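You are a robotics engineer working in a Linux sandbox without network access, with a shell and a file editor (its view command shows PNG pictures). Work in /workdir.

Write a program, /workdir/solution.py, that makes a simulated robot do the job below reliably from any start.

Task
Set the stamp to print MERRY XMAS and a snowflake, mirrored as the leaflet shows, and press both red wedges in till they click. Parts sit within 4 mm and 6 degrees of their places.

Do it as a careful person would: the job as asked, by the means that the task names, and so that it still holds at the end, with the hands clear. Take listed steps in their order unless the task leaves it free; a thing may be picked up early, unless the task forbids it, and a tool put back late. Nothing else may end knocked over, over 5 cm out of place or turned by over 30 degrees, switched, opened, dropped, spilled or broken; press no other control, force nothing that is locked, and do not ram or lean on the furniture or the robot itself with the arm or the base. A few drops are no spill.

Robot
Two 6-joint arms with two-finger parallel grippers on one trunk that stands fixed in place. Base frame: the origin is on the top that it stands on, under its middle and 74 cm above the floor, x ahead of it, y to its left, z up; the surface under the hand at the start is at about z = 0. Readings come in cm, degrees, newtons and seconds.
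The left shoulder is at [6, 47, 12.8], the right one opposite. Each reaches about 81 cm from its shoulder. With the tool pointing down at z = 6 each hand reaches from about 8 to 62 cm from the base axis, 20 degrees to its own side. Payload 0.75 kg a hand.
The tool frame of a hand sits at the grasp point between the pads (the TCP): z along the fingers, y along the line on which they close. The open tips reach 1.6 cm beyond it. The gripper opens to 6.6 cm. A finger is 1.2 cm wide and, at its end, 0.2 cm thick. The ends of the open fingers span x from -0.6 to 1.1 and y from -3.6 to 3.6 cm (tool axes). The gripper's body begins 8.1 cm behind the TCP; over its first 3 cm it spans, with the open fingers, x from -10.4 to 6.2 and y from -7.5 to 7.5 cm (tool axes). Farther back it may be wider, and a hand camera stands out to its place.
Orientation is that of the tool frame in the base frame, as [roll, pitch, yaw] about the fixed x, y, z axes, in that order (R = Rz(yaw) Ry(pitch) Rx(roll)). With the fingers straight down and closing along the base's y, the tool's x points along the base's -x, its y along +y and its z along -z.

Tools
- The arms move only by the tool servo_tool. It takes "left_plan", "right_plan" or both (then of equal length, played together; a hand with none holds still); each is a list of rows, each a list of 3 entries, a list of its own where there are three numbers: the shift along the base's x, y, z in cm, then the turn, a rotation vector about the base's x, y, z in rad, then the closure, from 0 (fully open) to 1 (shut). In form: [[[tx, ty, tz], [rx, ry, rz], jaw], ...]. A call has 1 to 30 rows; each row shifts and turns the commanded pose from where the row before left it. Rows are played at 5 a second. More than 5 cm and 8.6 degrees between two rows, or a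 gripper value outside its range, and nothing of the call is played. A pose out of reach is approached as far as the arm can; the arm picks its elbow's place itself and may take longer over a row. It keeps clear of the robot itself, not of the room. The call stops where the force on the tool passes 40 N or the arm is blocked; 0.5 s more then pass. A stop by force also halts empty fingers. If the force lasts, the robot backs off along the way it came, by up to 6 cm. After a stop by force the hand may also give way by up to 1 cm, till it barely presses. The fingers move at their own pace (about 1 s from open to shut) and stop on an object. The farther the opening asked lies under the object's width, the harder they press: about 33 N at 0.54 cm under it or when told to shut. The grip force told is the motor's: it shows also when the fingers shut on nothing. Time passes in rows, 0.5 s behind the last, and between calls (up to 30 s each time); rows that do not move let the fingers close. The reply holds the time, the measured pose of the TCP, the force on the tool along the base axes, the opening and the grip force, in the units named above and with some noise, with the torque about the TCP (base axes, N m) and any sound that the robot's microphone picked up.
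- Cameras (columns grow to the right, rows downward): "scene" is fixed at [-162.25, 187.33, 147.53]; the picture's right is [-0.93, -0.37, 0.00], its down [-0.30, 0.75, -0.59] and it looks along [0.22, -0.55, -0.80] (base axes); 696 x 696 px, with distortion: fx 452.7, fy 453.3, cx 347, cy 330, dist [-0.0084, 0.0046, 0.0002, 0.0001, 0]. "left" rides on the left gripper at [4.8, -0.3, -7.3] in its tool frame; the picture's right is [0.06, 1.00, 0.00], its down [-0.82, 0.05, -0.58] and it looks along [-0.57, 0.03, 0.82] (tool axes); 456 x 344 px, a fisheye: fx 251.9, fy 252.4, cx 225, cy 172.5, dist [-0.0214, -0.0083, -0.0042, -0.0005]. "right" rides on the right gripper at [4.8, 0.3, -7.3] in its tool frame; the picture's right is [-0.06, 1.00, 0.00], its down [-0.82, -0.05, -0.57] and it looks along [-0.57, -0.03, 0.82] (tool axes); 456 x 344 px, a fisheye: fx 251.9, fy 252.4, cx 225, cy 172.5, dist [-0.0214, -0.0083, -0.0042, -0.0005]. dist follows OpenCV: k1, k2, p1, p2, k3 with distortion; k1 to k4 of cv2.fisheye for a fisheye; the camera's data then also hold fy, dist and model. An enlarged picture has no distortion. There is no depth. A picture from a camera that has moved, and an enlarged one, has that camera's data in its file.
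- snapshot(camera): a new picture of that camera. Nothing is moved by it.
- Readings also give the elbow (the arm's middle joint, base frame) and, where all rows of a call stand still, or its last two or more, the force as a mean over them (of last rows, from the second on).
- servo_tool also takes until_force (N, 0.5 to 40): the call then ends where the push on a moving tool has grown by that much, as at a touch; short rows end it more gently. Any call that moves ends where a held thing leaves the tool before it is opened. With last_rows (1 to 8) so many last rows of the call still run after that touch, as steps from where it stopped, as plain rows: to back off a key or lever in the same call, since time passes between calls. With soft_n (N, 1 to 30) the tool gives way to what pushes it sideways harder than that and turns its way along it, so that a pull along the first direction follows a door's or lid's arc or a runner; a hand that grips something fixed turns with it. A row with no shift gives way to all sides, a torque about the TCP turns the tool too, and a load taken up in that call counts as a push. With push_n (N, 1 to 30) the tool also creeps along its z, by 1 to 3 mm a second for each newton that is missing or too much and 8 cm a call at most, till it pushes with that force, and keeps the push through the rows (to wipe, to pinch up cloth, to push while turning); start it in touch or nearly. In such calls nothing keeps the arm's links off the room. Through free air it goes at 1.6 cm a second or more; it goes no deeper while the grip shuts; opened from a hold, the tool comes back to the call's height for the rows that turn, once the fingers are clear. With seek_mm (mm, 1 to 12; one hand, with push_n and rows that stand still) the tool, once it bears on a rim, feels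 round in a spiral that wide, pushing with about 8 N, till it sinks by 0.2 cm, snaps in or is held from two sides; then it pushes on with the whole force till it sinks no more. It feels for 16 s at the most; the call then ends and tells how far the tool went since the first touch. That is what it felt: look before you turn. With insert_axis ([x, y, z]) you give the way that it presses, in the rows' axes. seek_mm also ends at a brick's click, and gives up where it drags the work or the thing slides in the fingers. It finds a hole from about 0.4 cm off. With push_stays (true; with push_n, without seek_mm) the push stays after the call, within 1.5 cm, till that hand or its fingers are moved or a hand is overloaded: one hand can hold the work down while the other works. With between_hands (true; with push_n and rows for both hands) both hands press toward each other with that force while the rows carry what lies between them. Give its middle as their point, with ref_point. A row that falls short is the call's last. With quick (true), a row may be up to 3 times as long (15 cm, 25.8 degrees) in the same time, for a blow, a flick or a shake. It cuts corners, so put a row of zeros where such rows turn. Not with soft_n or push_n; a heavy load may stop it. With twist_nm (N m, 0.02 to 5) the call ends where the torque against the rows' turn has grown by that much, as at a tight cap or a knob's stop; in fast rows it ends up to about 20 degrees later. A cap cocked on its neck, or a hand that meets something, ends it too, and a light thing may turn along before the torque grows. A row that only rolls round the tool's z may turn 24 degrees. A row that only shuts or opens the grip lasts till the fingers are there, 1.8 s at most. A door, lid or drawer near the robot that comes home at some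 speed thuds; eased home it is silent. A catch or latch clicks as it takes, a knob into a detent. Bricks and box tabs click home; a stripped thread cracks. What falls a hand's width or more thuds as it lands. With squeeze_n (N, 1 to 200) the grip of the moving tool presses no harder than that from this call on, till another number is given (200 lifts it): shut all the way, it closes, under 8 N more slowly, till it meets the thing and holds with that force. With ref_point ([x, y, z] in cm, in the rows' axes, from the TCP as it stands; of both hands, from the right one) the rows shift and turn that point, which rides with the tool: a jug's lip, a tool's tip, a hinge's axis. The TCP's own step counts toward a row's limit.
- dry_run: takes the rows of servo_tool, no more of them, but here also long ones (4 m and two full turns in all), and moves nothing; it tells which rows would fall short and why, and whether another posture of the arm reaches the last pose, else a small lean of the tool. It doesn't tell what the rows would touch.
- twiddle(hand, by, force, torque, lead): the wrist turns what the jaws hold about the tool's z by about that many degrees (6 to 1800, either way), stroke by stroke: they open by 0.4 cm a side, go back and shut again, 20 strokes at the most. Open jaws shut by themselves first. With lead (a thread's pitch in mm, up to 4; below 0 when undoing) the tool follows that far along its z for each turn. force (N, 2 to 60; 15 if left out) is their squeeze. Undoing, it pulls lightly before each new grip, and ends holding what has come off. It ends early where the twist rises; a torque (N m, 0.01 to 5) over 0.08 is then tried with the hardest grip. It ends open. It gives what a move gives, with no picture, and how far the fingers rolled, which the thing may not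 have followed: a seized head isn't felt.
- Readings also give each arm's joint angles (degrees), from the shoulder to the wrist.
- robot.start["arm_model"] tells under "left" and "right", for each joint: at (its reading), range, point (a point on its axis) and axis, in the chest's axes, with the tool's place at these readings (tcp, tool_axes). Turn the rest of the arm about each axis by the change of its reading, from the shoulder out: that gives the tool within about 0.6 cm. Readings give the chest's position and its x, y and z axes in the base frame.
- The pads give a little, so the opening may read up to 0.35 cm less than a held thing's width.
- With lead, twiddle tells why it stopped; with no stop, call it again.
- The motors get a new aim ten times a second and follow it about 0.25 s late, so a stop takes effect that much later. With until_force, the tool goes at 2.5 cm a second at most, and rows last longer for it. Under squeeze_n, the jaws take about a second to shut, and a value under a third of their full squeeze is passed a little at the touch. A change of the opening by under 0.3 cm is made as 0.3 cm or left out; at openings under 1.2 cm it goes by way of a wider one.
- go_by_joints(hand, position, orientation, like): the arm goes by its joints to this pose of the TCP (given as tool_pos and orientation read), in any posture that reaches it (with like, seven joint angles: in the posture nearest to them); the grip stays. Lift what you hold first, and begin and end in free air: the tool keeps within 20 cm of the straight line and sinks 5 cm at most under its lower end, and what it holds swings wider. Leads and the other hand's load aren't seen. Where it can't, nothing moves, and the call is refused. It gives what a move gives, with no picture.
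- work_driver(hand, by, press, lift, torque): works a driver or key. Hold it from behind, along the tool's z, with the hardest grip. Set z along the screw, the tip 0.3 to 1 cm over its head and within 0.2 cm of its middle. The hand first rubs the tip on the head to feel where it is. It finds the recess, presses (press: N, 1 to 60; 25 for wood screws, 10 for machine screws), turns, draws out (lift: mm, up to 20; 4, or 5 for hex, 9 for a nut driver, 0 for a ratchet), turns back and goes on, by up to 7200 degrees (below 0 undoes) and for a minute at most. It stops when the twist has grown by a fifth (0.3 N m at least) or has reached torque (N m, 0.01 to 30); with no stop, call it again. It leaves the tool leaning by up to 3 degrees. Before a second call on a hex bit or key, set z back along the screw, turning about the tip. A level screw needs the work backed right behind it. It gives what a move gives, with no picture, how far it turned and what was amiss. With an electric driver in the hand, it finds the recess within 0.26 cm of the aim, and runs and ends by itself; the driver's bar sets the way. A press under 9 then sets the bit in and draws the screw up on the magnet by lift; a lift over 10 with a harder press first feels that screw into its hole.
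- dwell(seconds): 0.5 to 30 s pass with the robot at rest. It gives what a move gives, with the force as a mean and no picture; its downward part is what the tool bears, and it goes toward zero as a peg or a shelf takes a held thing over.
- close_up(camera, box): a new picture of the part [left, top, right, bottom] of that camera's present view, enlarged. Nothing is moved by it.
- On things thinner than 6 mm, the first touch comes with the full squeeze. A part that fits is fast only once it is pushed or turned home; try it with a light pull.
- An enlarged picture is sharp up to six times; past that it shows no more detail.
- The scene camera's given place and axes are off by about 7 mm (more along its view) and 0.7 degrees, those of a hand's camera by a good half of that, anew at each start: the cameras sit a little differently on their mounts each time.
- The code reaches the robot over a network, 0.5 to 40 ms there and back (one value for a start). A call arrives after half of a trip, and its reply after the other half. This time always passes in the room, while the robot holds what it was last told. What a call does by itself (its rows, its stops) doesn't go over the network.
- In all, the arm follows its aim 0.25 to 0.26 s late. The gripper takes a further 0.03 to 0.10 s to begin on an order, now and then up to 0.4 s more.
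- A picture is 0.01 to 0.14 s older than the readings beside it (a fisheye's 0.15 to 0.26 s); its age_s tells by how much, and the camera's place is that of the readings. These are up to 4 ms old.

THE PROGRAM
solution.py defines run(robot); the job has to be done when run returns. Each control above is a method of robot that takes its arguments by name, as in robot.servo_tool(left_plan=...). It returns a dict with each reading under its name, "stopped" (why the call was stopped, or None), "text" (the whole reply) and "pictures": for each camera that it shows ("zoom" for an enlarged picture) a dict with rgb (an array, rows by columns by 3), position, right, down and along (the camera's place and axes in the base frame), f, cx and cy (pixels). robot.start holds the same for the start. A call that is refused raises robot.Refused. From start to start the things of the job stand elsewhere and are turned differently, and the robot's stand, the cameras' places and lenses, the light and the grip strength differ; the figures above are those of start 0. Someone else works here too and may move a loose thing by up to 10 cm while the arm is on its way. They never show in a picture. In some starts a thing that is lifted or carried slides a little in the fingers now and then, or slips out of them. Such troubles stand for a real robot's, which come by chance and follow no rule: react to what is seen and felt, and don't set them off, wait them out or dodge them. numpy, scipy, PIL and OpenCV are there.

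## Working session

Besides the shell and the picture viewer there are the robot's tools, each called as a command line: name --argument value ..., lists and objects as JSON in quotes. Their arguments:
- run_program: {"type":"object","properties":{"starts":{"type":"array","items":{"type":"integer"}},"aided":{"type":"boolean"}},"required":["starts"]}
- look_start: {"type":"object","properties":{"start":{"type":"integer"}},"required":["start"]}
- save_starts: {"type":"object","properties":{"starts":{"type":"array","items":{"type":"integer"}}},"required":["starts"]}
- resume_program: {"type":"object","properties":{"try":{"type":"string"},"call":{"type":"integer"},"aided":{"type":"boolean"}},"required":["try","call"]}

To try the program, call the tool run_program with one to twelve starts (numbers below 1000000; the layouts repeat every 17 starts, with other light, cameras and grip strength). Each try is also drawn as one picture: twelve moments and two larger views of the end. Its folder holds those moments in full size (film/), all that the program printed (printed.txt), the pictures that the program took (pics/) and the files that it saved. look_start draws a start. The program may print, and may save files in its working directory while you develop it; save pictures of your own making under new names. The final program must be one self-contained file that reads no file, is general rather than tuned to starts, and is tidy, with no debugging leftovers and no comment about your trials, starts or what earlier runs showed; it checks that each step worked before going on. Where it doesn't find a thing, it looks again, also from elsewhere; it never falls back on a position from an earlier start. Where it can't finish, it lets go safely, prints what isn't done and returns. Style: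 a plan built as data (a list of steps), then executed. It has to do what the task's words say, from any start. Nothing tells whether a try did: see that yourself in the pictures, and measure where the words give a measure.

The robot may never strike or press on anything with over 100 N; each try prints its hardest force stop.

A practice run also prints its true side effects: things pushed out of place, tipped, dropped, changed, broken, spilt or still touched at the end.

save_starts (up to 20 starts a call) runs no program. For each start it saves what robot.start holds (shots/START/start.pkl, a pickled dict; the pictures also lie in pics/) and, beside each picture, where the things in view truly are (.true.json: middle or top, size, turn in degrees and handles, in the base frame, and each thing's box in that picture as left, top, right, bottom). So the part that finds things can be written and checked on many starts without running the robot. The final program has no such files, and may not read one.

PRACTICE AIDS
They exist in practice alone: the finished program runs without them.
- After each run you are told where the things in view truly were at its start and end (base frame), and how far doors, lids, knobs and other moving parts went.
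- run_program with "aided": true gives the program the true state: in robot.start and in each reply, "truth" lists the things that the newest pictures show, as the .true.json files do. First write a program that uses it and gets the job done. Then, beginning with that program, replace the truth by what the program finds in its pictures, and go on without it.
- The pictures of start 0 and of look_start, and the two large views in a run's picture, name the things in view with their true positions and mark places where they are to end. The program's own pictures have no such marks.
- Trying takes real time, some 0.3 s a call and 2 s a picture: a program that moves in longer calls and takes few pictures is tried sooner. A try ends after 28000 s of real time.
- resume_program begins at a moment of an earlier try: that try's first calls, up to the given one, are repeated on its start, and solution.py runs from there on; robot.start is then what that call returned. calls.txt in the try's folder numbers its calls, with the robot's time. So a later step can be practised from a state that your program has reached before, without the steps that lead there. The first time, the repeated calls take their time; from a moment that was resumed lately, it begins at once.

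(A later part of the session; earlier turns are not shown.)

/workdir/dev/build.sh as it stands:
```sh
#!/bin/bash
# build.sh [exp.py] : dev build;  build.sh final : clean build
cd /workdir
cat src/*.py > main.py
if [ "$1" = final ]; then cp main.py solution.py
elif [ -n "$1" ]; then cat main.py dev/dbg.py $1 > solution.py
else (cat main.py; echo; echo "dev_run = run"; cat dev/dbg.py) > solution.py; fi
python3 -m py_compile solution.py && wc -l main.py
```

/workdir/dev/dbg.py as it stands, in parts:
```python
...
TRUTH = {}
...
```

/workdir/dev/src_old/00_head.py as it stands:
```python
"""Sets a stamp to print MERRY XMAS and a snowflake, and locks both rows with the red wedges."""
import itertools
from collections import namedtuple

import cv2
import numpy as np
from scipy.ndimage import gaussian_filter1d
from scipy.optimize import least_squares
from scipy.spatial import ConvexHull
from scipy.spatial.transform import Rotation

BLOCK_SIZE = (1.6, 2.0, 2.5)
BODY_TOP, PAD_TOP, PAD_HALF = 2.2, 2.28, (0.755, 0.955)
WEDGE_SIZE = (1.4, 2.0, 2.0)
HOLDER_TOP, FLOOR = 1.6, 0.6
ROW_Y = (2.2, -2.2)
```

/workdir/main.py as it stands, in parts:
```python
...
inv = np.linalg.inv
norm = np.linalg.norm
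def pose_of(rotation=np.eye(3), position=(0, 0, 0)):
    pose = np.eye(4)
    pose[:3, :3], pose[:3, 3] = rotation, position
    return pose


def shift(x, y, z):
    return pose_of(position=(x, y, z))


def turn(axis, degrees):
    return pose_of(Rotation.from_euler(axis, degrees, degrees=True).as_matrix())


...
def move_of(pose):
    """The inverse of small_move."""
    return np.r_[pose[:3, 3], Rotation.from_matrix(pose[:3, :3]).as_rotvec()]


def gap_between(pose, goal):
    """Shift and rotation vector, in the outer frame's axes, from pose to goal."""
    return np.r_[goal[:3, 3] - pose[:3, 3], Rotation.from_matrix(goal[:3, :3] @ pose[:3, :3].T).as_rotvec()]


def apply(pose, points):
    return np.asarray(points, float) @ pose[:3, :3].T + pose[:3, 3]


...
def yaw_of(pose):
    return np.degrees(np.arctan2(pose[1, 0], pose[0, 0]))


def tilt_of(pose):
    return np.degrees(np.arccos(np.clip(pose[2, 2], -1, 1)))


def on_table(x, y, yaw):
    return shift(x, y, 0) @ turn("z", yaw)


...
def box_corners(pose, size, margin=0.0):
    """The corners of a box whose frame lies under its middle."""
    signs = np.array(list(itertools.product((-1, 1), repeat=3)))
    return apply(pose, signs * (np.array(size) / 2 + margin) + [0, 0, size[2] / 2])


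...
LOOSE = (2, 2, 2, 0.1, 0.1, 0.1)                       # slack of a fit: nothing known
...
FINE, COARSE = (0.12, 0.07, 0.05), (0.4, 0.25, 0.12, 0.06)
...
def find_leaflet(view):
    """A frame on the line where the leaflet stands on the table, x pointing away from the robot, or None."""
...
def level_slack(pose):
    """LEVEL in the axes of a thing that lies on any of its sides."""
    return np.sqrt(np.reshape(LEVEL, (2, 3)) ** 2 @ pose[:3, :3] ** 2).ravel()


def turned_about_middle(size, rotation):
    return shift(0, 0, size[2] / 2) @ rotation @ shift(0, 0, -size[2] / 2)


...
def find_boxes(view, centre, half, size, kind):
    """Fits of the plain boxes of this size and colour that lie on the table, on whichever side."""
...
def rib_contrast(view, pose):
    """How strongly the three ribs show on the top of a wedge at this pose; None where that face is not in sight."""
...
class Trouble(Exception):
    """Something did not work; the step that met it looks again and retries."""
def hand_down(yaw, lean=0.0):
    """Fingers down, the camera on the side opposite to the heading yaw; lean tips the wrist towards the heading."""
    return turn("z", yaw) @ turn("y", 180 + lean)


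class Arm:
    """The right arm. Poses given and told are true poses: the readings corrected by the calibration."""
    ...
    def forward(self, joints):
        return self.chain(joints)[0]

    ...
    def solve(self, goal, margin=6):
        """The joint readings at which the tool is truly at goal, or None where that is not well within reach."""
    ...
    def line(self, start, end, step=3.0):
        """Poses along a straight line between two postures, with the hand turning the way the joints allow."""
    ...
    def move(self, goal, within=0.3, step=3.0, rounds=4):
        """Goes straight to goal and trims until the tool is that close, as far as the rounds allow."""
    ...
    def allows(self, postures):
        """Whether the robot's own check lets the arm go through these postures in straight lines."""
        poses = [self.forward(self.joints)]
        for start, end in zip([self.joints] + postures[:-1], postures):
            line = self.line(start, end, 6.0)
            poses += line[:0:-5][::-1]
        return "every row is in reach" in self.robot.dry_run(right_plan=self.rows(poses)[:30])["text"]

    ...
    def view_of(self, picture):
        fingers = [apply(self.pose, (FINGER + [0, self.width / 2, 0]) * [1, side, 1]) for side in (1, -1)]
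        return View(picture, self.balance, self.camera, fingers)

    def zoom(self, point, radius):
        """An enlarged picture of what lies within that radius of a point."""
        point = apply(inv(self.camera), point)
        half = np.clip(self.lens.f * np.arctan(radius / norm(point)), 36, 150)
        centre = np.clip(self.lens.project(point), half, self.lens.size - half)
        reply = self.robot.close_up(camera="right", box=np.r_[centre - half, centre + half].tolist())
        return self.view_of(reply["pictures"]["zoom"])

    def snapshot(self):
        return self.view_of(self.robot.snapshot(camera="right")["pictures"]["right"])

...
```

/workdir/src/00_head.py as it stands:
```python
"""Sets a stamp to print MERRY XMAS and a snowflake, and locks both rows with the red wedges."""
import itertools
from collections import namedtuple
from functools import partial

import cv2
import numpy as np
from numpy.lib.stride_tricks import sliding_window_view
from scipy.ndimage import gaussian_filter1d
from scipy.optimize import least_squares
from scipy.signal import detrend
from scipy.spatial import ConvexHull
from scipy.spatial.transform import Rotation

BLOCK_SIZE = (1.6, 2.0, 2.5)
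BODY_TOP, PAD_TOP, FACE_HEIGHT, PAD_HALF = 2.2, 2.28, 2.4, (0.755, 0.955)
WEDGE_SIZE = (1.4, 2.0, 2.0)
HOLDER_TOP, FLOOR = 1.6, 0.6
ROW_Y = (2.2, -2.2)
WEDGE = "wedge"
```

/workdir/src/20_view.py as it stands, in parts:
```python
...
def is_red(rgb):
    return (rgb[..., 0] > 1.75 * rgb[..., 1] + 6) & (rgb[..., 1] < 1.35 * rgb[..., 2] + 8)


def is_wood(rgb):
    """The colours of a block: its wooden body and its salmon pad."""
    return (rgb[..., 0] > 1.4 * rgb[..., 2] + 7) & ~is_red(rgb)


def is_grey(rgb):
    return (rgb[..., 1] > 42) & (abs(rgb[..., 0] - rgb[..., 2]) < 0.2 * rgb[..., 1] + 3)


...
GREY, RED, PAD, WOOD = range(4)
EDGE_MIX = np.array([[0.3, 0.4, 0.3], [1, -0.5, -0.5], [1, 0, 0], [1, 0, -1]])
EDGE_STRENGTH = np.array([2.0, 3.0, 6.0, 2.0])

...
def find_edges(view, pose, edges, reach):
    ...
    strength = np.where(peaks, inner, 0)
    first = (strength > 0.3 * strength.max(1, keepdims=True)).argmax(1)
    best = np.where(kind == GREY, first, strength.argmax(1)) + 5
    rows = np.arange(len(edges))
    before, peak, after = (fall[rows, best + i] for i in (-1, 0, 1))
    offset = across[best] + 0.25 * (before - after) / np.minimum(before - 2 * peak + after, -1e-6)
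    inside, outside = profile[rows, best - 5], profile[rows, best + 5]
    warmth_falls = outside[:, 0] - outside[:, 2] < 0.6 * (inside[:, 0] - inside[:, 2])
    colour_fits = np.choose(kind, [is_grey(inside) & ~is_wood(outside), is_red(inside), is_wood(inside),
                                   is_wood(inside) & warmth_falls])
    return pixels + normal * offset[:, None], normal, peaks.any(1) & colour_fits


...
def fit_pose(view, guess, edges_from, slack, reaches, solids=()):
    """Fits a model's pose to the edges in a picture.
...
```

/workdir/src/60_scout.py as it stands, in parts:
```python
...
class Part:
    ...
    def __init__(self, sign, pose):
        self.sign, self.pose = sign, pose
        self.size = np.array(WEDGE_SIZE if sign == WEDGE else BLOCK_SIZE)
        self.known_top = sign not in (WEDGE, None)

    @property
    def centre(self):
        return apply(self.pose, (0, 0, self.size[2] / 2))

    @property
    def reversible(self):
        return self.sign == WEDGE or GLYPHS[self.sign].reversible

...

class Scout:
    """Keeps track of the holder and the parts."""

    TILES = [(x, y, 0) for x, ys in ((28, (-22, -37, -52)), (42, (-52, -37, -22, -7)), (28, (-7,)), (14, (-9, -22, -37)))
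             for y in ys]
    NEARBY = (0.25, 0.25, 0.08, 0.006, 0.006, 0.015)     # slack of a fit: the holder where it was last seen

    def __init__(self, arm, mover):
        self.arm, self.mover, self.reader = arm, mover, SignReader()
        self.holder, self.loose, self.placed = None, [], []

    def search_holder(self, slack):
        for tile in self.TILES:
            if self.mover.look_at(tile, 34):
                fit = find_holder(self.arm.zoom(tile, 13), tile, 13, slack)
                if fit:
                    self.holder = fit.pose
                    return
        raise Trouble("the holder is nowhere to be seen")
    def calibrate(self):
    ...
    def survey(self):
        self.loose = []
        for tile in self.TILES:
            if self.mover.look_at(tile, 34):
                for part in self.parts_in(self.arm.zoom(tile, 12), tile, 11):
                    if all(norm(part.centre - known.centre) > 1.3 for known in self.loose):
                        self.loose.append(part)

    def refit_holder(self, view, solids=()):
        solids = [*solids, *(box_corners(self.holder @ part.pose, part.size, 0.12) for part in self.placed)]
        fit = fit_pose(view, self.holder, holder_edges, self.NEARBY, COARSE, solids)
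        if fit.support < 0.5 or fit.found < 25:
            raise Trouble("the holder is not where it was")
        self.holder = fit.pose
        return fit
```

View /workdir/dev/a.png

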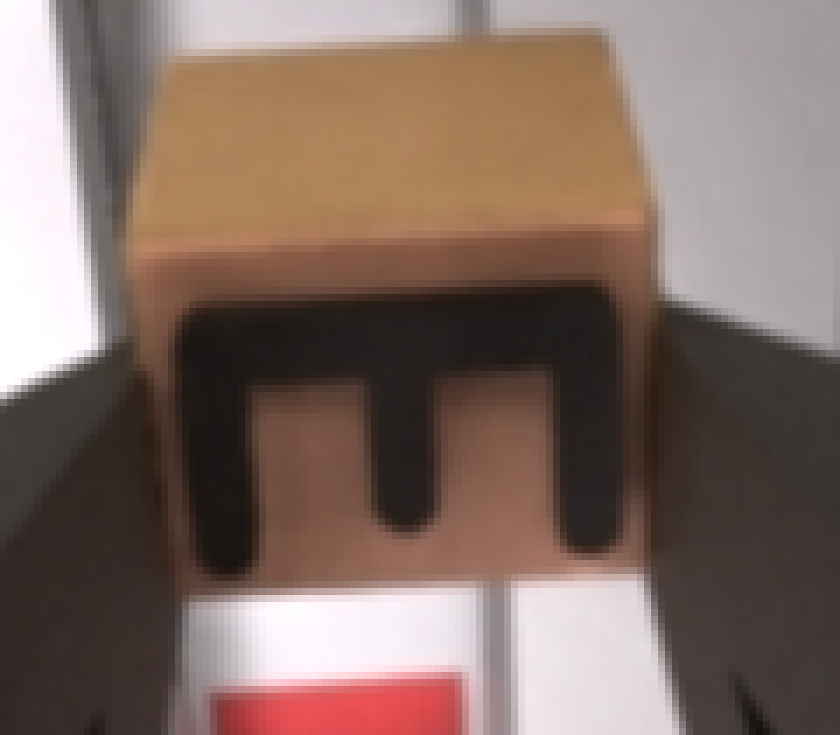

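```bash
cd /workdir; python3 - <<'E'
s=open('/workdir/src/20_view.py').read()
s=s.replace('(rgb[..., 0] > 1.4 * rgb[..., 2] + 7) & ~is_red(rgb)','(rgb[..., 0] > 1.38 * rgb[..., 2] + 4) & ~is_red(rgb)')
s=s.replace('np.array([2.0, 3.0, 6.0, 2.0])','np.array([2.0, 2.0, 3.5, 1.5])')
s=s.replace('''    colour_fits = np.choose(kind, [is_grey(inside) & ~is_wood(outside), is_red(inside), is_wood(inside),
                                   is_wood(inside) & warmth_falls])''','''    colour_fits = np.choose(kind, [is_grey(inside) & ~is_wood(outside), is_red(inside),
                                   inside[:, 0] > np.maximum(1.25 * inside[:, 2], 1.5 * outside[:, 0]),
                                   is_wood(inside) & warmth_falls])''')
open('/workdir/src/20_view.py','w').write(s)
E
cat > src/50_room.py <<'E'
# ---------------------------------------------------------------- moving about

def distance_to_box(points, pose, size):
    beyond = abs(apply(inv(pose), points) - [0, 0, size[2] / 2]) - np.array(size) / 2
    return norm(np.maximum(beyond, 0), axis=-1)


class Mover:
    """Chooses poses and routes that keep the hand's body off the table, the things on it and the robot."""

    BODY = np.array([(x, side * y, z) for side in (1, -1) for x, y, z in
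                     [(-10.4, 2.5, -9), (-10.4, 2.5, -16), (-7, 2.5, -8.1), (6.2, 2.2, -7.3), (6.2, 2.2, -11),
                      (2, 7.5, -8.1), (-2, 7.5, -8.1), (2, 7.5, -12), (-2, 7.5, -12), (3, 4, -20), (-3, 4, -20)]])
    POSTS = [(0, 0, 5.0, 9), (0, 0, 2.5, 200), (6, -47, 8, 16)]     # the robot's own: x, y, radius, height
    LEAFLET_SLOPE = 0.5
    SIGHT = np.radians(18)          # from the fingers' direction: the camera's best line of sight past them
    HUB = (27, -30, 14)

    def __init__(self, arm):
        self.arm, self.leaflet, self.margin = arm, None, 4.0
        self.boxes = list           # gives (pose, size) of the things on the table

    def is_clear(self, pose):
        body = apply(pose, self.BODY)
        for x, y, radius, height in self.POSTS:
            if np.any((norm(body[:, :2] - (x, y), axis=1) < radius + self.margin) & (body[:, 2] < height + self.margin)):
                return False
        low = body[body[:, 2] < 5.5]
        if len(low) and (low[:, 2].min() < 1.3 or low[:, 1].max() > -8
                         or any(distance_to_box(low, *box).min() < 2.6 for box in self.boxes())):
            return False
        if self.leaflet is None:
            return True
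        ahead, _, height = apply(inv(self.leaflet), body).T
        return bool(np.all(ahead < self.LEAFLET_SLOPE * height - self.margin))

    def admits(self, *poses):
        return all(self.is_clear(pose) for pose in poses) and all(self.arm.solve(pose) is not None for pose in poses)

    def leg_is_clear(self, start, end):
        offsets = self.arm.offsets
        return all(self.is_clear(pose) and self.arm.solve(pose, margin=0) is not None
                   for pose in self.arm.line(start + offsets, end + offsets)[1:-1])

    def hubs_from(self, posture):
        hubs = [self.arm.solve(shift(*self.HUB) @ hand_down(heading)) for heading in range(0, 360, 30)]
        hubs = sorted((hub for hub in hubs if hub is not None), key=lambda hub: abs(hub[5] - posture[5]))
        return itertools.islice((hub for hub in hubs if self.leg_is_clear(posture, hub)), 2)

    def routes(self, goal):
        start, end = self.arm.joints, self.arm.solve(goal, margin=1)
        if end is None:
            return
        if self.leg_is_clear(start, end):
            yield [end]
        for first, last in itertools.product(self.hubs_from(start), self.hubs_from(end)):
            yield [first, last, end]

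    def go(self, goal, within=0.6):
        """Takes the hand through free air to goal. Tells whether there was a way."""
        for route in self.routes(goal):
            if self.arm.allows(route):
                for posture in route[:-1]:
                    self.arm.move(self.arm.forward(posture + self.arm.offsets), within=3)
                self.arm.move(goal, within)
                return True
        return False

    def viewpoint(self, point, distance, heading, lean):
        """The pose from which the camera sees a point past the fingers."""
        seen_at = self.arm.mount[:3, 3] + distance * np.array([-np.sin(self.SIGHT), 0, np.cos(self.SIGHT)])
        return shift(*point) @ hand_down(heading, lean) @ shift(*-seen_at)

    def look_at(self, point, distance, heading=None, lean=np.degrees(SIGHT)):
        """Goes to the admitted viewpoint that is nearest to this heading and lean. Tells whether there was one."""
        bearing = self.arm.bearing(point) if heading is None else heading
        choices = sorted(itertools.product(range(-180, 180, 30), range(-30, 43, 6)),
                         key=lambda choice: abs(choice[0]) / 6 + abs(choice[1] - lean))
        poses = (self.viewpoint(point, distance, bearing + by, tip) for by, tip in choices)
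        return any(self.go(pose, within=2) for pose in itertools.islice(filter(self.admits, poses), 12))


E
python3 - <<'E'
s=open('/workdir/src/60_scout.py').read()
s=s.replace('''        self.holder, self.loose, self.placed = None, [], []
''','''        self.holder, self.loose, self.placed = None, [], []
        mover.boxes = self.boxes

    def boxes(self, without=None):
        """(pose, size) of each thing on the table."""
        boxes = [(part.pose, part.size) for part in self.loose if part is not without]
        boxes += [(self.holder @ part.pose, part.size) for part in self.placed]
        return boxes + [(self.holder, HOLDER_SIZE)] * (self.holder is not None)
''')
s=s.replace('''    def refit_holder(''','''    def find_ribs(self, wedge):
        """Looks at a wedge from above and from its sides until the ribs show, and turns its frame to suit."""
        heading = yaw_of(stance_of(wedge)[0])
        for by, lean in ((0, 18), (0, -12), (90, -12), (180, -12), (270, -12)):
            if not self.mover.look_at(wedge.centre, 15, heading + by, lean):
                continue
            view = self.arm.zoom(wedge.centre, 2.4)
            fits = find_boxes(view, wedge.centre, 1.5, WEDGE_SIZE, RED)
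            if not fits:
                raise Trouble("a wedge is not where it was")
            poses = [fits[0].pose @ turned_about_middle(WEDGE_SIZE, turn("x", angle)) for angle in (0, 90, 180, 270)]
            contrasts = [rib_contrast(view, pose) or 0 for pose in poses]
            wedge.pose = poses[np.argmax(contrasts)]
            print("  ribs", np.round(contrasts, 3), wedge.pose[:3, 2])
            if max(contrasts) > 0.011:
                wedge.known_top = True
                return

    def refit_holder(''')
s=s.replace('''class Scout:''','''def stance_of(part):
    """A level frame on the table under a resting part, along its edges, and the part's size in that frame."""
    flat = part.pose[:3, np.argmin(abs(part.pose[2, :3]))]
    frame = on_table(*part.centre[:2], np.degrees(np.arctan2(flat[1], flat[0])))
    return frame, abs(inv(frame) @ part.pose)[:3, :3].round() @ part.size


class Scout:''')
open('/workdir/src/60_scout.py','w').write(s)
s=open('/workdir/src/00_head.py').read()
s=s.replace('HOLDER_TOP, FLOOR = 1.6, 0.6','HOLDER_SIZE, HOLDER_TOP, FLOOR = (11.8, 8.6, 1.6), 1.6, 0.6')
open('/workdir/src/00_head.py','w').write(s)
E
cat > src/65_grips.py <<'E'
# ---------------------------------------------------------------- choosing grips

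PINCH = np.array([0.42, 0, 1.15])       # the middle of the pads' ends, in the tool's axes
CARRY = 4.2                             # how high a carried part's underside goes
SPARE = 1.1                             # how much wider than a part the fingers open to take it


def raised(pose, by):
    return shift(0, 0, by) @ pose


def pinch_pose(tips, heading, lean, aside=0.0):
    """The tool's pose over a frame's origin, with the lowest corner of the fingertips at the height tips."""
    height = tips + 0.45 * np.cos(np.radians(lean)) + 0.55 * abs(np.sin(np.radians(lean)))
    return shift(aside, 0, height) @ hand_down(heading, lean) @ shift(*-PINCH)


def width_in(grip, part):
    return abs(grip[:3, 1]).round() @ part.size


class Grips:
    """Finds grips, as the tool's pose in a part's frame, that serve both where it is taken and where it is set down."""

    FINGERS = np.array([(x, y, 1.6 - up) for up in np.arange(0, 5, 0.7)
                        for x in np.linspace(-0.15 - 0.17 * up, 0.95 + 0.26 * up, 4) for y in (0, 0.25 + 0.4 * up)])

    def __init__(self, mover, scout):
        self.mover, self.scout = mover, scout

    def serves(self, part, grip):
        """Whether the hand can take or release a loose part at its pose with this grip."""
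        tool = part.pose @ grip
        finger = self.FINGERS + [0, (width_in(grip, part) + SPARE) / 2, 0]
        points = apply(tool, np.vstack([finger, finger * [1, -1, 1]]))
        return (all(distance_to_box(points, *box).min() > 0.25 for box in self.scout.boxes(without=part.origin))
                and self.mover.admits(tool, raised(tool, CARRY)))

    def for_slot(self, part, slot):
        """(part, grip) to set an upright part in a slot; a reversible part may come back turned end for end."""
        versions = [part] + [part.at(part.pose @ turn("z", 180))] * part.reversible
        for lean, heading, version in itertools.product((0, -8, 8, -16, 16), (0, 180), versions):
            grip = pinch_pose(1.32, heading, lean, aside=-0.2)
            tool = self.scout.holder @ slot @ grip
            if self.serves(version, grip) and self.mover.admits(tool, raised(shift(-0.5, 0, 0) @ tool, CARRY)):
                return version, grip
        return None

    def spots(self, part):
        """Free places on the table that the arm reaches with ease, the nearest first."""
        spots = [np.array([x, y, 0.0]) for x in range(18, 42, 3) for y in range(-52, -12, 3)]
        spots = [spot for spot in spots if 24 < norm(spot - [6, -47, 0]) < 42
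                 and all(distance_to_box(spot, *box) > 5 for box in self.scout.boxes(without=part.origin))]
        return sorted(spots, key=lambda spot: norm(spot - part.centre))

    def destination(self, part, grip, poses, suits):
        """The first of these poses (over the origin), at some spot and turn, that the grip serves and that suits."""
        for spot, by, pose in itertools.product(self.spots(part)[:25], sorted(range(-180, 180, 30), key=abs), poses):
            moved = part.at(on_table(*spot[:2], by) @ pose)
            if self.serves(moved, grip) and suits(moved):
                return moved.pose
        return None

    def for_moving(self, part, suits):
        """(grip, pose) to take a part from above and set it down, on the same side, where it suits better."""
        frame, size = stance_of(part)
        over_origin = shift(*-frame[:3, 3]) @ part.pose
        for lean, heading in itertools.product((0, -8, 8, -16, 16, -24, 24), (0, 180, 90, 270)):
            grip = inv(part.pose) @ frame @ pinch_pose(max(size[2] - 1.3, 0.4), heading, lean)
            pose = self.destination(part, grip, [over_origin], suits) if self.serves(part, grip) else None
            if pose is not None:
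                return grip, pose
        return None

    def turning_grips(self, part):
        """(grip, pose over the origin after the turn): the hand leans to the part's top, then over to the other side."""
        frame, size = stance_of(part)
        top = part.pose[:3, 2] if abs(part.pose[2, 2]) < 0.5 else part.pose[:3, 0]
        frame = on_table(*part.centre[:2], np.degrees(np.arctan2(top[1], top[0])))
        for heading, lean in ((0, 36), (180, -44)):
            grip = inv(part.pose) @ frame @ pinch_pose(max(size[2] / 2 - 0.55, 0.25), heading, lean, aside=0.15)
            if self.serves(part, grip):
                turned = pose_of(frame[:3, :3]) @ turn("y", -80) @ inv(frame) @ part.pose
                corners = box_corners(turned, part.size, -0.03)
                yield grip, shift(*-corners.mean(0)[:2], -corners[:, 2].min()) @ turned

    def for_turning(self, part):
        for grip, turned in self.turning_grips(part):
            pose = self.destination(part, grip, [turned], lambda moved: True)
            if pose is not None:
                return grip, pose
        return None


E
python3 - <<'E'
s=open('/workdir/src/60_scout.py').read()
s=s.replace('''        self.known_top = sign not in (WEDGE, None)
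''','''        self.known_top = sign not in (WEDGE, None)
        self.origin = self

    def at(self, pose):
        """The same part, thought of at another pose."""
        thought = copy(self)
        thought.pose = pose
        return thought
''')
open('/workdir/src/60_scout.py','w').write(s)
s=open('/workdir/src/00_head.py').read()
s=s.replace('from functools','from copy import copy\nfrom functools')
open('/workdir/src/00_head.py','w').write(s)
E
cat > src/70_hand.py <<'E'
# ---------------------------------------------------------------- taking and setting down

class Hand:
    IN_HAND = (0.25, 0.1, 0.2, 0.02, 0.08, 0.02)     # slack of a fit: a part between the pads

    def __init__(self, arm, mover, scout):
        self.arm, self.mover, self.scout = arm, mover, scout
        self.part, self.grip = None, None

    def relocate(self, part):
        view = self.arm.zoom(part.centre, 3)
        fit = fit_pose(view, part.pose, part.edges, level_slack(part.pose), (0.25, *FINE))
        print("  loc", round(fit.support, 2), fit.found, gap_between(part.pose, fit.pose)[:3])
        if fit.support < 0.5:
            raise Trouble("a part is not where it was")
        part.pose = fit.pose

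    def take(self, part, grip):
        if not self.mover.go(raised(part.pose @ grip, CARRY)):
            raise Trouble("there is no way to a part")
        self.arm.grip(width_in(grip, part) + SPARE)
        self.relocate(part)
        self.arm.move(raised(part.pose @ grip, 1.7), within=0.15)
        self.relocate(part)
        self.arm.move(part.pose @ grip, within=0.1)
        self.relocate(part)
        print("  at", gap_between(self.arm.pose, part.pose @ grip))
        self.arm.grip(0)
        print("  grip", self.arm.width, self.arm.reply["right_grasp_force"])
        self.part, self.grip = part, inv(part.pose) @ self.arm.pose
        self.scout.loose.remove(part)
        self.arm.move(raised(self.arm.pose, CARRY), within=1)

    def refit_held(self, view):
        fit = fit_pose(view, self.arm.pose @ inv(self.grip), self.part.edges, self.IN_HAND, (0.25, *FINE))
        if fit.support < 0.45:
            raise Trouble("a part has slipped")
        change = move_of(self.grip @ inv(self.arm.pose) @ fit.pose)
        self.part.pose, self.grip = fit.pose, inv(fit.pose) @ self.arm.pose
        return fit, change

    def set_down(self, pose):
        if not self.mover.go(raised(pose @ self.grip, CARRY)):
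            raise Trouble("there is no way to a free place")
        print("  held", self.refit_held(self.arm.zoom(apply(self.arm.pose, PINCH), 3))[1])
        self.arm.move(raised(pose @ self.grip, 0.9), within=0.2)
        self.arm.move(raised(pose @ self.grip, 0.05), within=0.1, rounds=2)
        self.arm.grip(width_in(self.grip, self.part) + SPARE)
        self.part.pose = pose
        self.scout.loose.append(self.part)
        self.part = None
        self.arm.move(raised(self.arm.pose, CARRY), within=1)

    def look_at_holder(self):
        view = self.arm.zoom(apply(self.arm.pose, (2.4, 0, 2.5)), 5)
        held, change = self.refit_held(view)
        fit = self.scout.refit_holder(view, [self.part.corners(0.15)])
        place = inv(self.scout.holder) @ self.part.pose
        print("  see", round(held.support, 2), held.found, "ch", change[:3], np.degrees(change[3:]).round(1), "| H", round(fit.support, 2), fit.found, fit.spread[:3].round(3), "| at", place[:3, 3], np.degrees(move_of(place)[3:]).round(1), "F", self.arm.reply["right_ft_force"])
        return place

    def bring(self, place, within, rounds=4):
        """Brings the held part to a pose in the holder's frame, by sight."""
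        for _ in range(rounds):
            self.arm.move(self.scout.holder @ place @ self.grip, within=1, rounds=1)
            gap = gap_between(self.look_at_holder(), place)
            if np.all(abs(gap[:3]) < within) and norm(gap[3:]) < 0.03:
                return

    def insert(self, slot):
        wedge = self.part.sign == WEDGE
        back = shift(-0.3 if wedge else -0.4, 0, 0) @ slot
        if not self.mover.go(self.scout.holder @ raised(back, CARRY - FLOOR) @ self.grip):
            raise Trouble("there is no way to the holder")
        self.look_at_holder()
        self.bring(raised(back, 2.9), (0.15, 0.15, 0.3))
        self.bring(raised(back, 1.3), (0.2, 0.07, 0.15))
        if wedge:
            self.bring(raised(slot, 1.25), (0.06, 0.06, 0.15))
            for z in (0.8, 0.4, 0.0, -0.4):
                self.bring(raised(slot, z), (0.2, 0.2, 0.2), rounds=1)
                print(self.arm.reply["text"][-200:])
        else:
            self.bring(raised(back, 0.2), (0.25, 0.1, 0.12))
            self.bring(raised(shift(0.05, 0, 0) @ slot, 0.1), (0.1, 0.1, 0.12))
        self.arm.grip(2.7)
        self.part.pose = slot
        self.scout.placed.append(self.part)
        self.part = None
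        self.arm.move(raised(self.arm.pose, CARRY), within=1)


E
cat > dev/e2.py <<'E'
def setup(robot):
    arm = Arm(robot); mover = Mover(arm); sc = Scout(arm, mover)
    if robot.start['left_tool_pos'][1] < 20: robot.servo_tool(left_plan=[[[0,3,0.3],[0,0,0],0]]*14)
    mover.leaflet = find_leaflet(arm.view_of(robot.start['pictures']['right']))
    sc.search_holder(LOOSE); sc.calibrate(); mover.margin = 1.2
    mover.look_at((42,-25,0),30,0,6); mover.leaflet = find_leaflet(arm.snapshot())
    sc.survey(); print([p.sign for p in sc.loose])
    return arm, mover, sc, Hand(arm, mover, sc), Grips(mover, sc)
def dev_run(robot):
    arm, mover, sc, hand, grips = setup(robot)
    for i, sign in enumerate([*"MERRY", WEDGE]):
        slot = shift(3.98-1.6*i if i<5 else -3.95, 2.2, FLOOR)
        part = [p for p in sc.loose if p.sign == sign][0]
        for _ in range(4):
            if not part.known_top: sc.find_ribs(part)
            print(sign, TRUTH['n'], part.centre, tilt_of(part.pose))
            if tilt_of(part.pose) < 20:
                g = grips.for_slot(part, slot)
                if g:
                    part.pose = g[0].pose; hand.take(part, g[1]); hand.insert(slot); break
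                m = grips.for_moving(part, lambda p: grips.for_slot(p, slot))
            else:
                m = grips.for_turning(part) or grips.for_moving(part, grips.for_turning)
            print('  move to', m[1][:3,3], tilt_of(m[1]))
            hand.take(part, m[0]); hand.set_down(m[1])
            if sign == WEDGE: part.known_top = False
    mover.look_at(sc.holder[:3,3], 20); arm.zoom(sc.holder[:3,3], 8)
    pickle.dump((arm.offsets, arm.mount, sc.holder), open('state.pkl','wb'))
E
dev/build.sh dev/e2.py
```

```text
1148 main.py
```

run_program --starts '[1]' --aided true

```text
start 1: the program ran to its end; ended at 361 s after 328 calls; force stops 0; side effects: none; picture: runs/013_start1/film.png
truly, at the start (base frame, cm): type holder middle [38.0, -21.6, 0.8], turned 1.0 degrees; letter m block middle [24.6, -9.4, 1.3], turned -174.0 degrees; letter e block middle [32.1, -13.2, 1.3], turned -124.0 degrees; letter r block middle [27.5, -2.5, 1.3], turned -5.0 degrees; letter r block middle [24.1, -23.6, 1.3], turned -174.0 degrees; letter y block middle [29.5, -54.3, 1.3], turned 107.0 degrees; letter x block middle [26.3, -30.0, 1.3], turned -68.0 degrees; letter m block middle [25.2, -34.2, 1.3], turned -68.0 degrees; letter a block middle [35.4, -40.4, 1.3], turned -159.0 degrees; letter s block middle [44.5, -4.5, 1.3], turned -74.0 degrees; snowflake block middle [35.9, -35.4, 1.3], turned -66.0 degrees; red wedge middle [40.6, -30.6, 0.7], turned 28.0 degrees; red wedge middle [18.4, -33.6, 0.7], turned 105.0 degrees; thick rainbow tag middle [40.5, 49.3, 2.3], turned -90.0 degrees; rainbow trimmings board middle [34.0, 46.0, 1.1], turned -90.0 degrees; sample card middle [43.5, 27.5, 0.5], turned -90.0 degrees
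truly, at the end (base frame, cm): type holder middle [38.0, -21.6, 0.8], turned 1.0 degrees; letter m block middle [24.6, -9.4, 1.3], turned -174.0 degrees; letter e block middle [40.3, -19.3, 1.9], turned 1.0 degrees; letter r block middle [37.2, -19.4, 1.9], turned 1.0 degrees; letter r block middle [38.8, -19.4, 1.9], turned 1.0 degrees; letter y block middle [35.5, -19.5, 1.9], turned 1.0 degrees; letter x block middle [26.3, -30.0, 1.3], turned -68.0 degrees; letter m block middle [41.9, -19.3, 1.9], turned 1.0 degrees; letter a block middle [35.4, -40.4, 1.3], turned -159.0 degrees; letter s block middle [44.5, -4.5, 1.3], turned -74.0 degrees; snowflake block middle [35.9, -35.4, 1.3], turned -66.0 degrees; red wedge middle [40.6, -30.6, 0.7], turned 28.0 degrees; red wedge middle [33.9, -19.5, 1.8], turned 1.0 degrees; stamp leaflet middle [60.6, -25.6, 13.3], turned -90.0 degrees; thick rainbow tag middle [40.5, 49.3, 2.3], turned -90.0 degrees; rainbow trimmings board middle [34.0, 46.0, 1.1], turned -90.0 degrees
.85 108 [0.01 0.01 0.03] | at [-4.39  2.    4.07] [-1.6 -2.   0.5] F [-3.8, -3.0, -0.8]
  see 0.74 40 ch [0.   0.02 0.01] [-0.  -0.8  0.1] | H 0.78 98 [0.01 0.01 0.03] | at [-4.15  2.16  3.45] [-0.2 -0.9 -0. ] F [-3.5, -2.8, -0.3]
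  see 0.81 44 ch [-0.02  0.    0.03] [ 0.1  0.4 -0.1] | H 0.82 84 [0.01 0.02 0.04] | at [-4.19  2.35  2.03] [ 0.1 -0.1 -0. ] F [0.6, 0.6, 1.1]
  see 0.85 46 ch [-0.    0.    0.01] [ 0.2 -0.1 -0. ] | H 0.82 84 [0.01 0.02 0.04] | at [-4.16  2.26  2.  ] [ 0.1 -0.3  0.1] F [1.7, 1.4, 0.6]
  see 0.72 38 ch [ 0.05  0.04 -0.03] [ 0.3 -1.2 -0.3] | H 0.84 85 [0.01 0.02 0.04] | at [-4.1   2.08  1.58] [-0.5 -1.3  0.1] F [-3.0, -3.1, 1.0]
  see 0.89 33 ch [-0.03  0.01 -0.  ] [0.1 1.4 0.3] | H 0.8 90 [0.01 0.02 0.03] | at [-3.97  2.29  1.9 ] [0.3 1.3 0.2] F [-3.6, -3.5, -0.4]
  see 1.0 36 ch [ 0.05  0.03 -0.11] [ 0.1  0.5 -0.1] | H 0.83 91 [0.01 0.02 0.04] | at [-3.88  2.22  1.49] [-0.3  0.6 -0.3] F [2.5, 1.6, -2.0]
  see 1.0 36 ch [ 0.01 -0.   -0.08] [-0.1  2.1  0.4] | H 0.78 90 [0.01 0.02 0.04] | at [-3.92  2.25  2.01] [0.4 2.2 0.1] F [3.4, 3.7, -0.8]
  see 1.0 36 ch [ 0.04  0.   -0.04] [ 0.1 -0.9 -0.2] | H 0.84 92 [0.01 0.02 0.03] | at [-3.92  2.2   1.37] [ 0.  -0.9 -0.2] F [4.2, 3.3, -1.0]

right_elbow: [15.29, -37.8, 40.5]
right joints allow a turn about the tool's z of: [130.0, -220.0]
chest position: [-0.01, -0.02, 12.8]
chest axes: [[1.0, 0.0, 0.0], [0.0, 1.0, 0.0], [0.0, 0.0, 1.0]]
  see 1.0 37 ch [0.01 0.   0.04] [-0.1 -1.1 -0.1] | H 0.85 92 [0.01 0.02 0.04] | at [-3.9   2.24  1.32] [ 0.  -2.  -0.3] F [-2.0, -3.1, 0.9]
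ight_elbow: [15.31, -37.81, 40.41]
right joints allow a turn about the tool's z of: [130.0, -220.0]
chest position: [-0.01, -0.02, 12.8]
chest axes: [[1.0, 0.0, 0.0], [0.0, 1.0, 0.0], [0.0, 0.0, 1.0]]
  see 0.89 34 ch [ 0.02 -0.01 -0.06] [-0.   0.  -0.1] | H 0.86 88 [0.01 0.02 0.04] | at [-3.96  2.22  0.7 ] [-0.2 -0.1  0. ] F [-4.8, -3.1, 2.1]
right_elbow: [15.89, -37.39, 40.1]
right joints allow a turn about the tool's z of: [130.0, -210.0]
chest position: [-0.01, -0.02, 12.8]
chest axes: [[1.0, 0.0, 0.0], [0.0, 1.0, 0.0], [0.0, 0.0, 1.0]]
  see 0.89 33 ch [-0.01  0.01 -0.03] [ 0.   0.7 -0.1] | H 0.86 88 [0.01 0.02 0.04] | at [-3.94  2.24  0.63] [-0.1  0.6 -0. ] F [-3.2, -1.3, 16.5]
15.89, -37.39, 40.1]
right joints allow a turn about the tool's z of: [130.0, -210.0]
chest position: [-0.01, -0.02, 12.8]
chest axes: [[1.0, 0.0, 0.0002], [0.0, 1.0, -0.0001], [-0.0002, 0.0001, 1.0]]
time 360.9 calls 328 pics 108 cpu 12
```

```bash
cd /workdir && ls && wc -l src/* dev/*.py
```

```text
__pycache__
dev
main.py
pics
runs
shots
solution.py
src
start0
   23 src/00_head.py
   69 src/10_math.py
  169 src/20_view.py
  132 src/30_models.py
  147 src/35_find.py
  206 src/40_arm.py
   82 src/50_room.py
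  134 src/60_scout.py
   94 src/65_grips.py
   92 src/70_hand.py
   99 dev/b1.py
   39 dev/dbg.py
   20 dev/e1.py
   28 dev/e2.py
   20 dev/e3.py
   21 dev/f1.py
   55 dev/geo.py
   34 dev/h1.py
   39 dev/h2.py
   19 dev/k1.py
   30 dev/k2.py
   30 dev/k3.py
   33 dev/kin.py
   28 dev/layouts.py
    4 dev/lg.py
   40 dev/lib0.py
   24 dev/load.py
   14 dev/mont.py
   14 dev/t1.py
   10 dev/t2.py
   17 dev/t3.py
   15 dev/t4.py
    7 dev/t5.py
 1788 total
```

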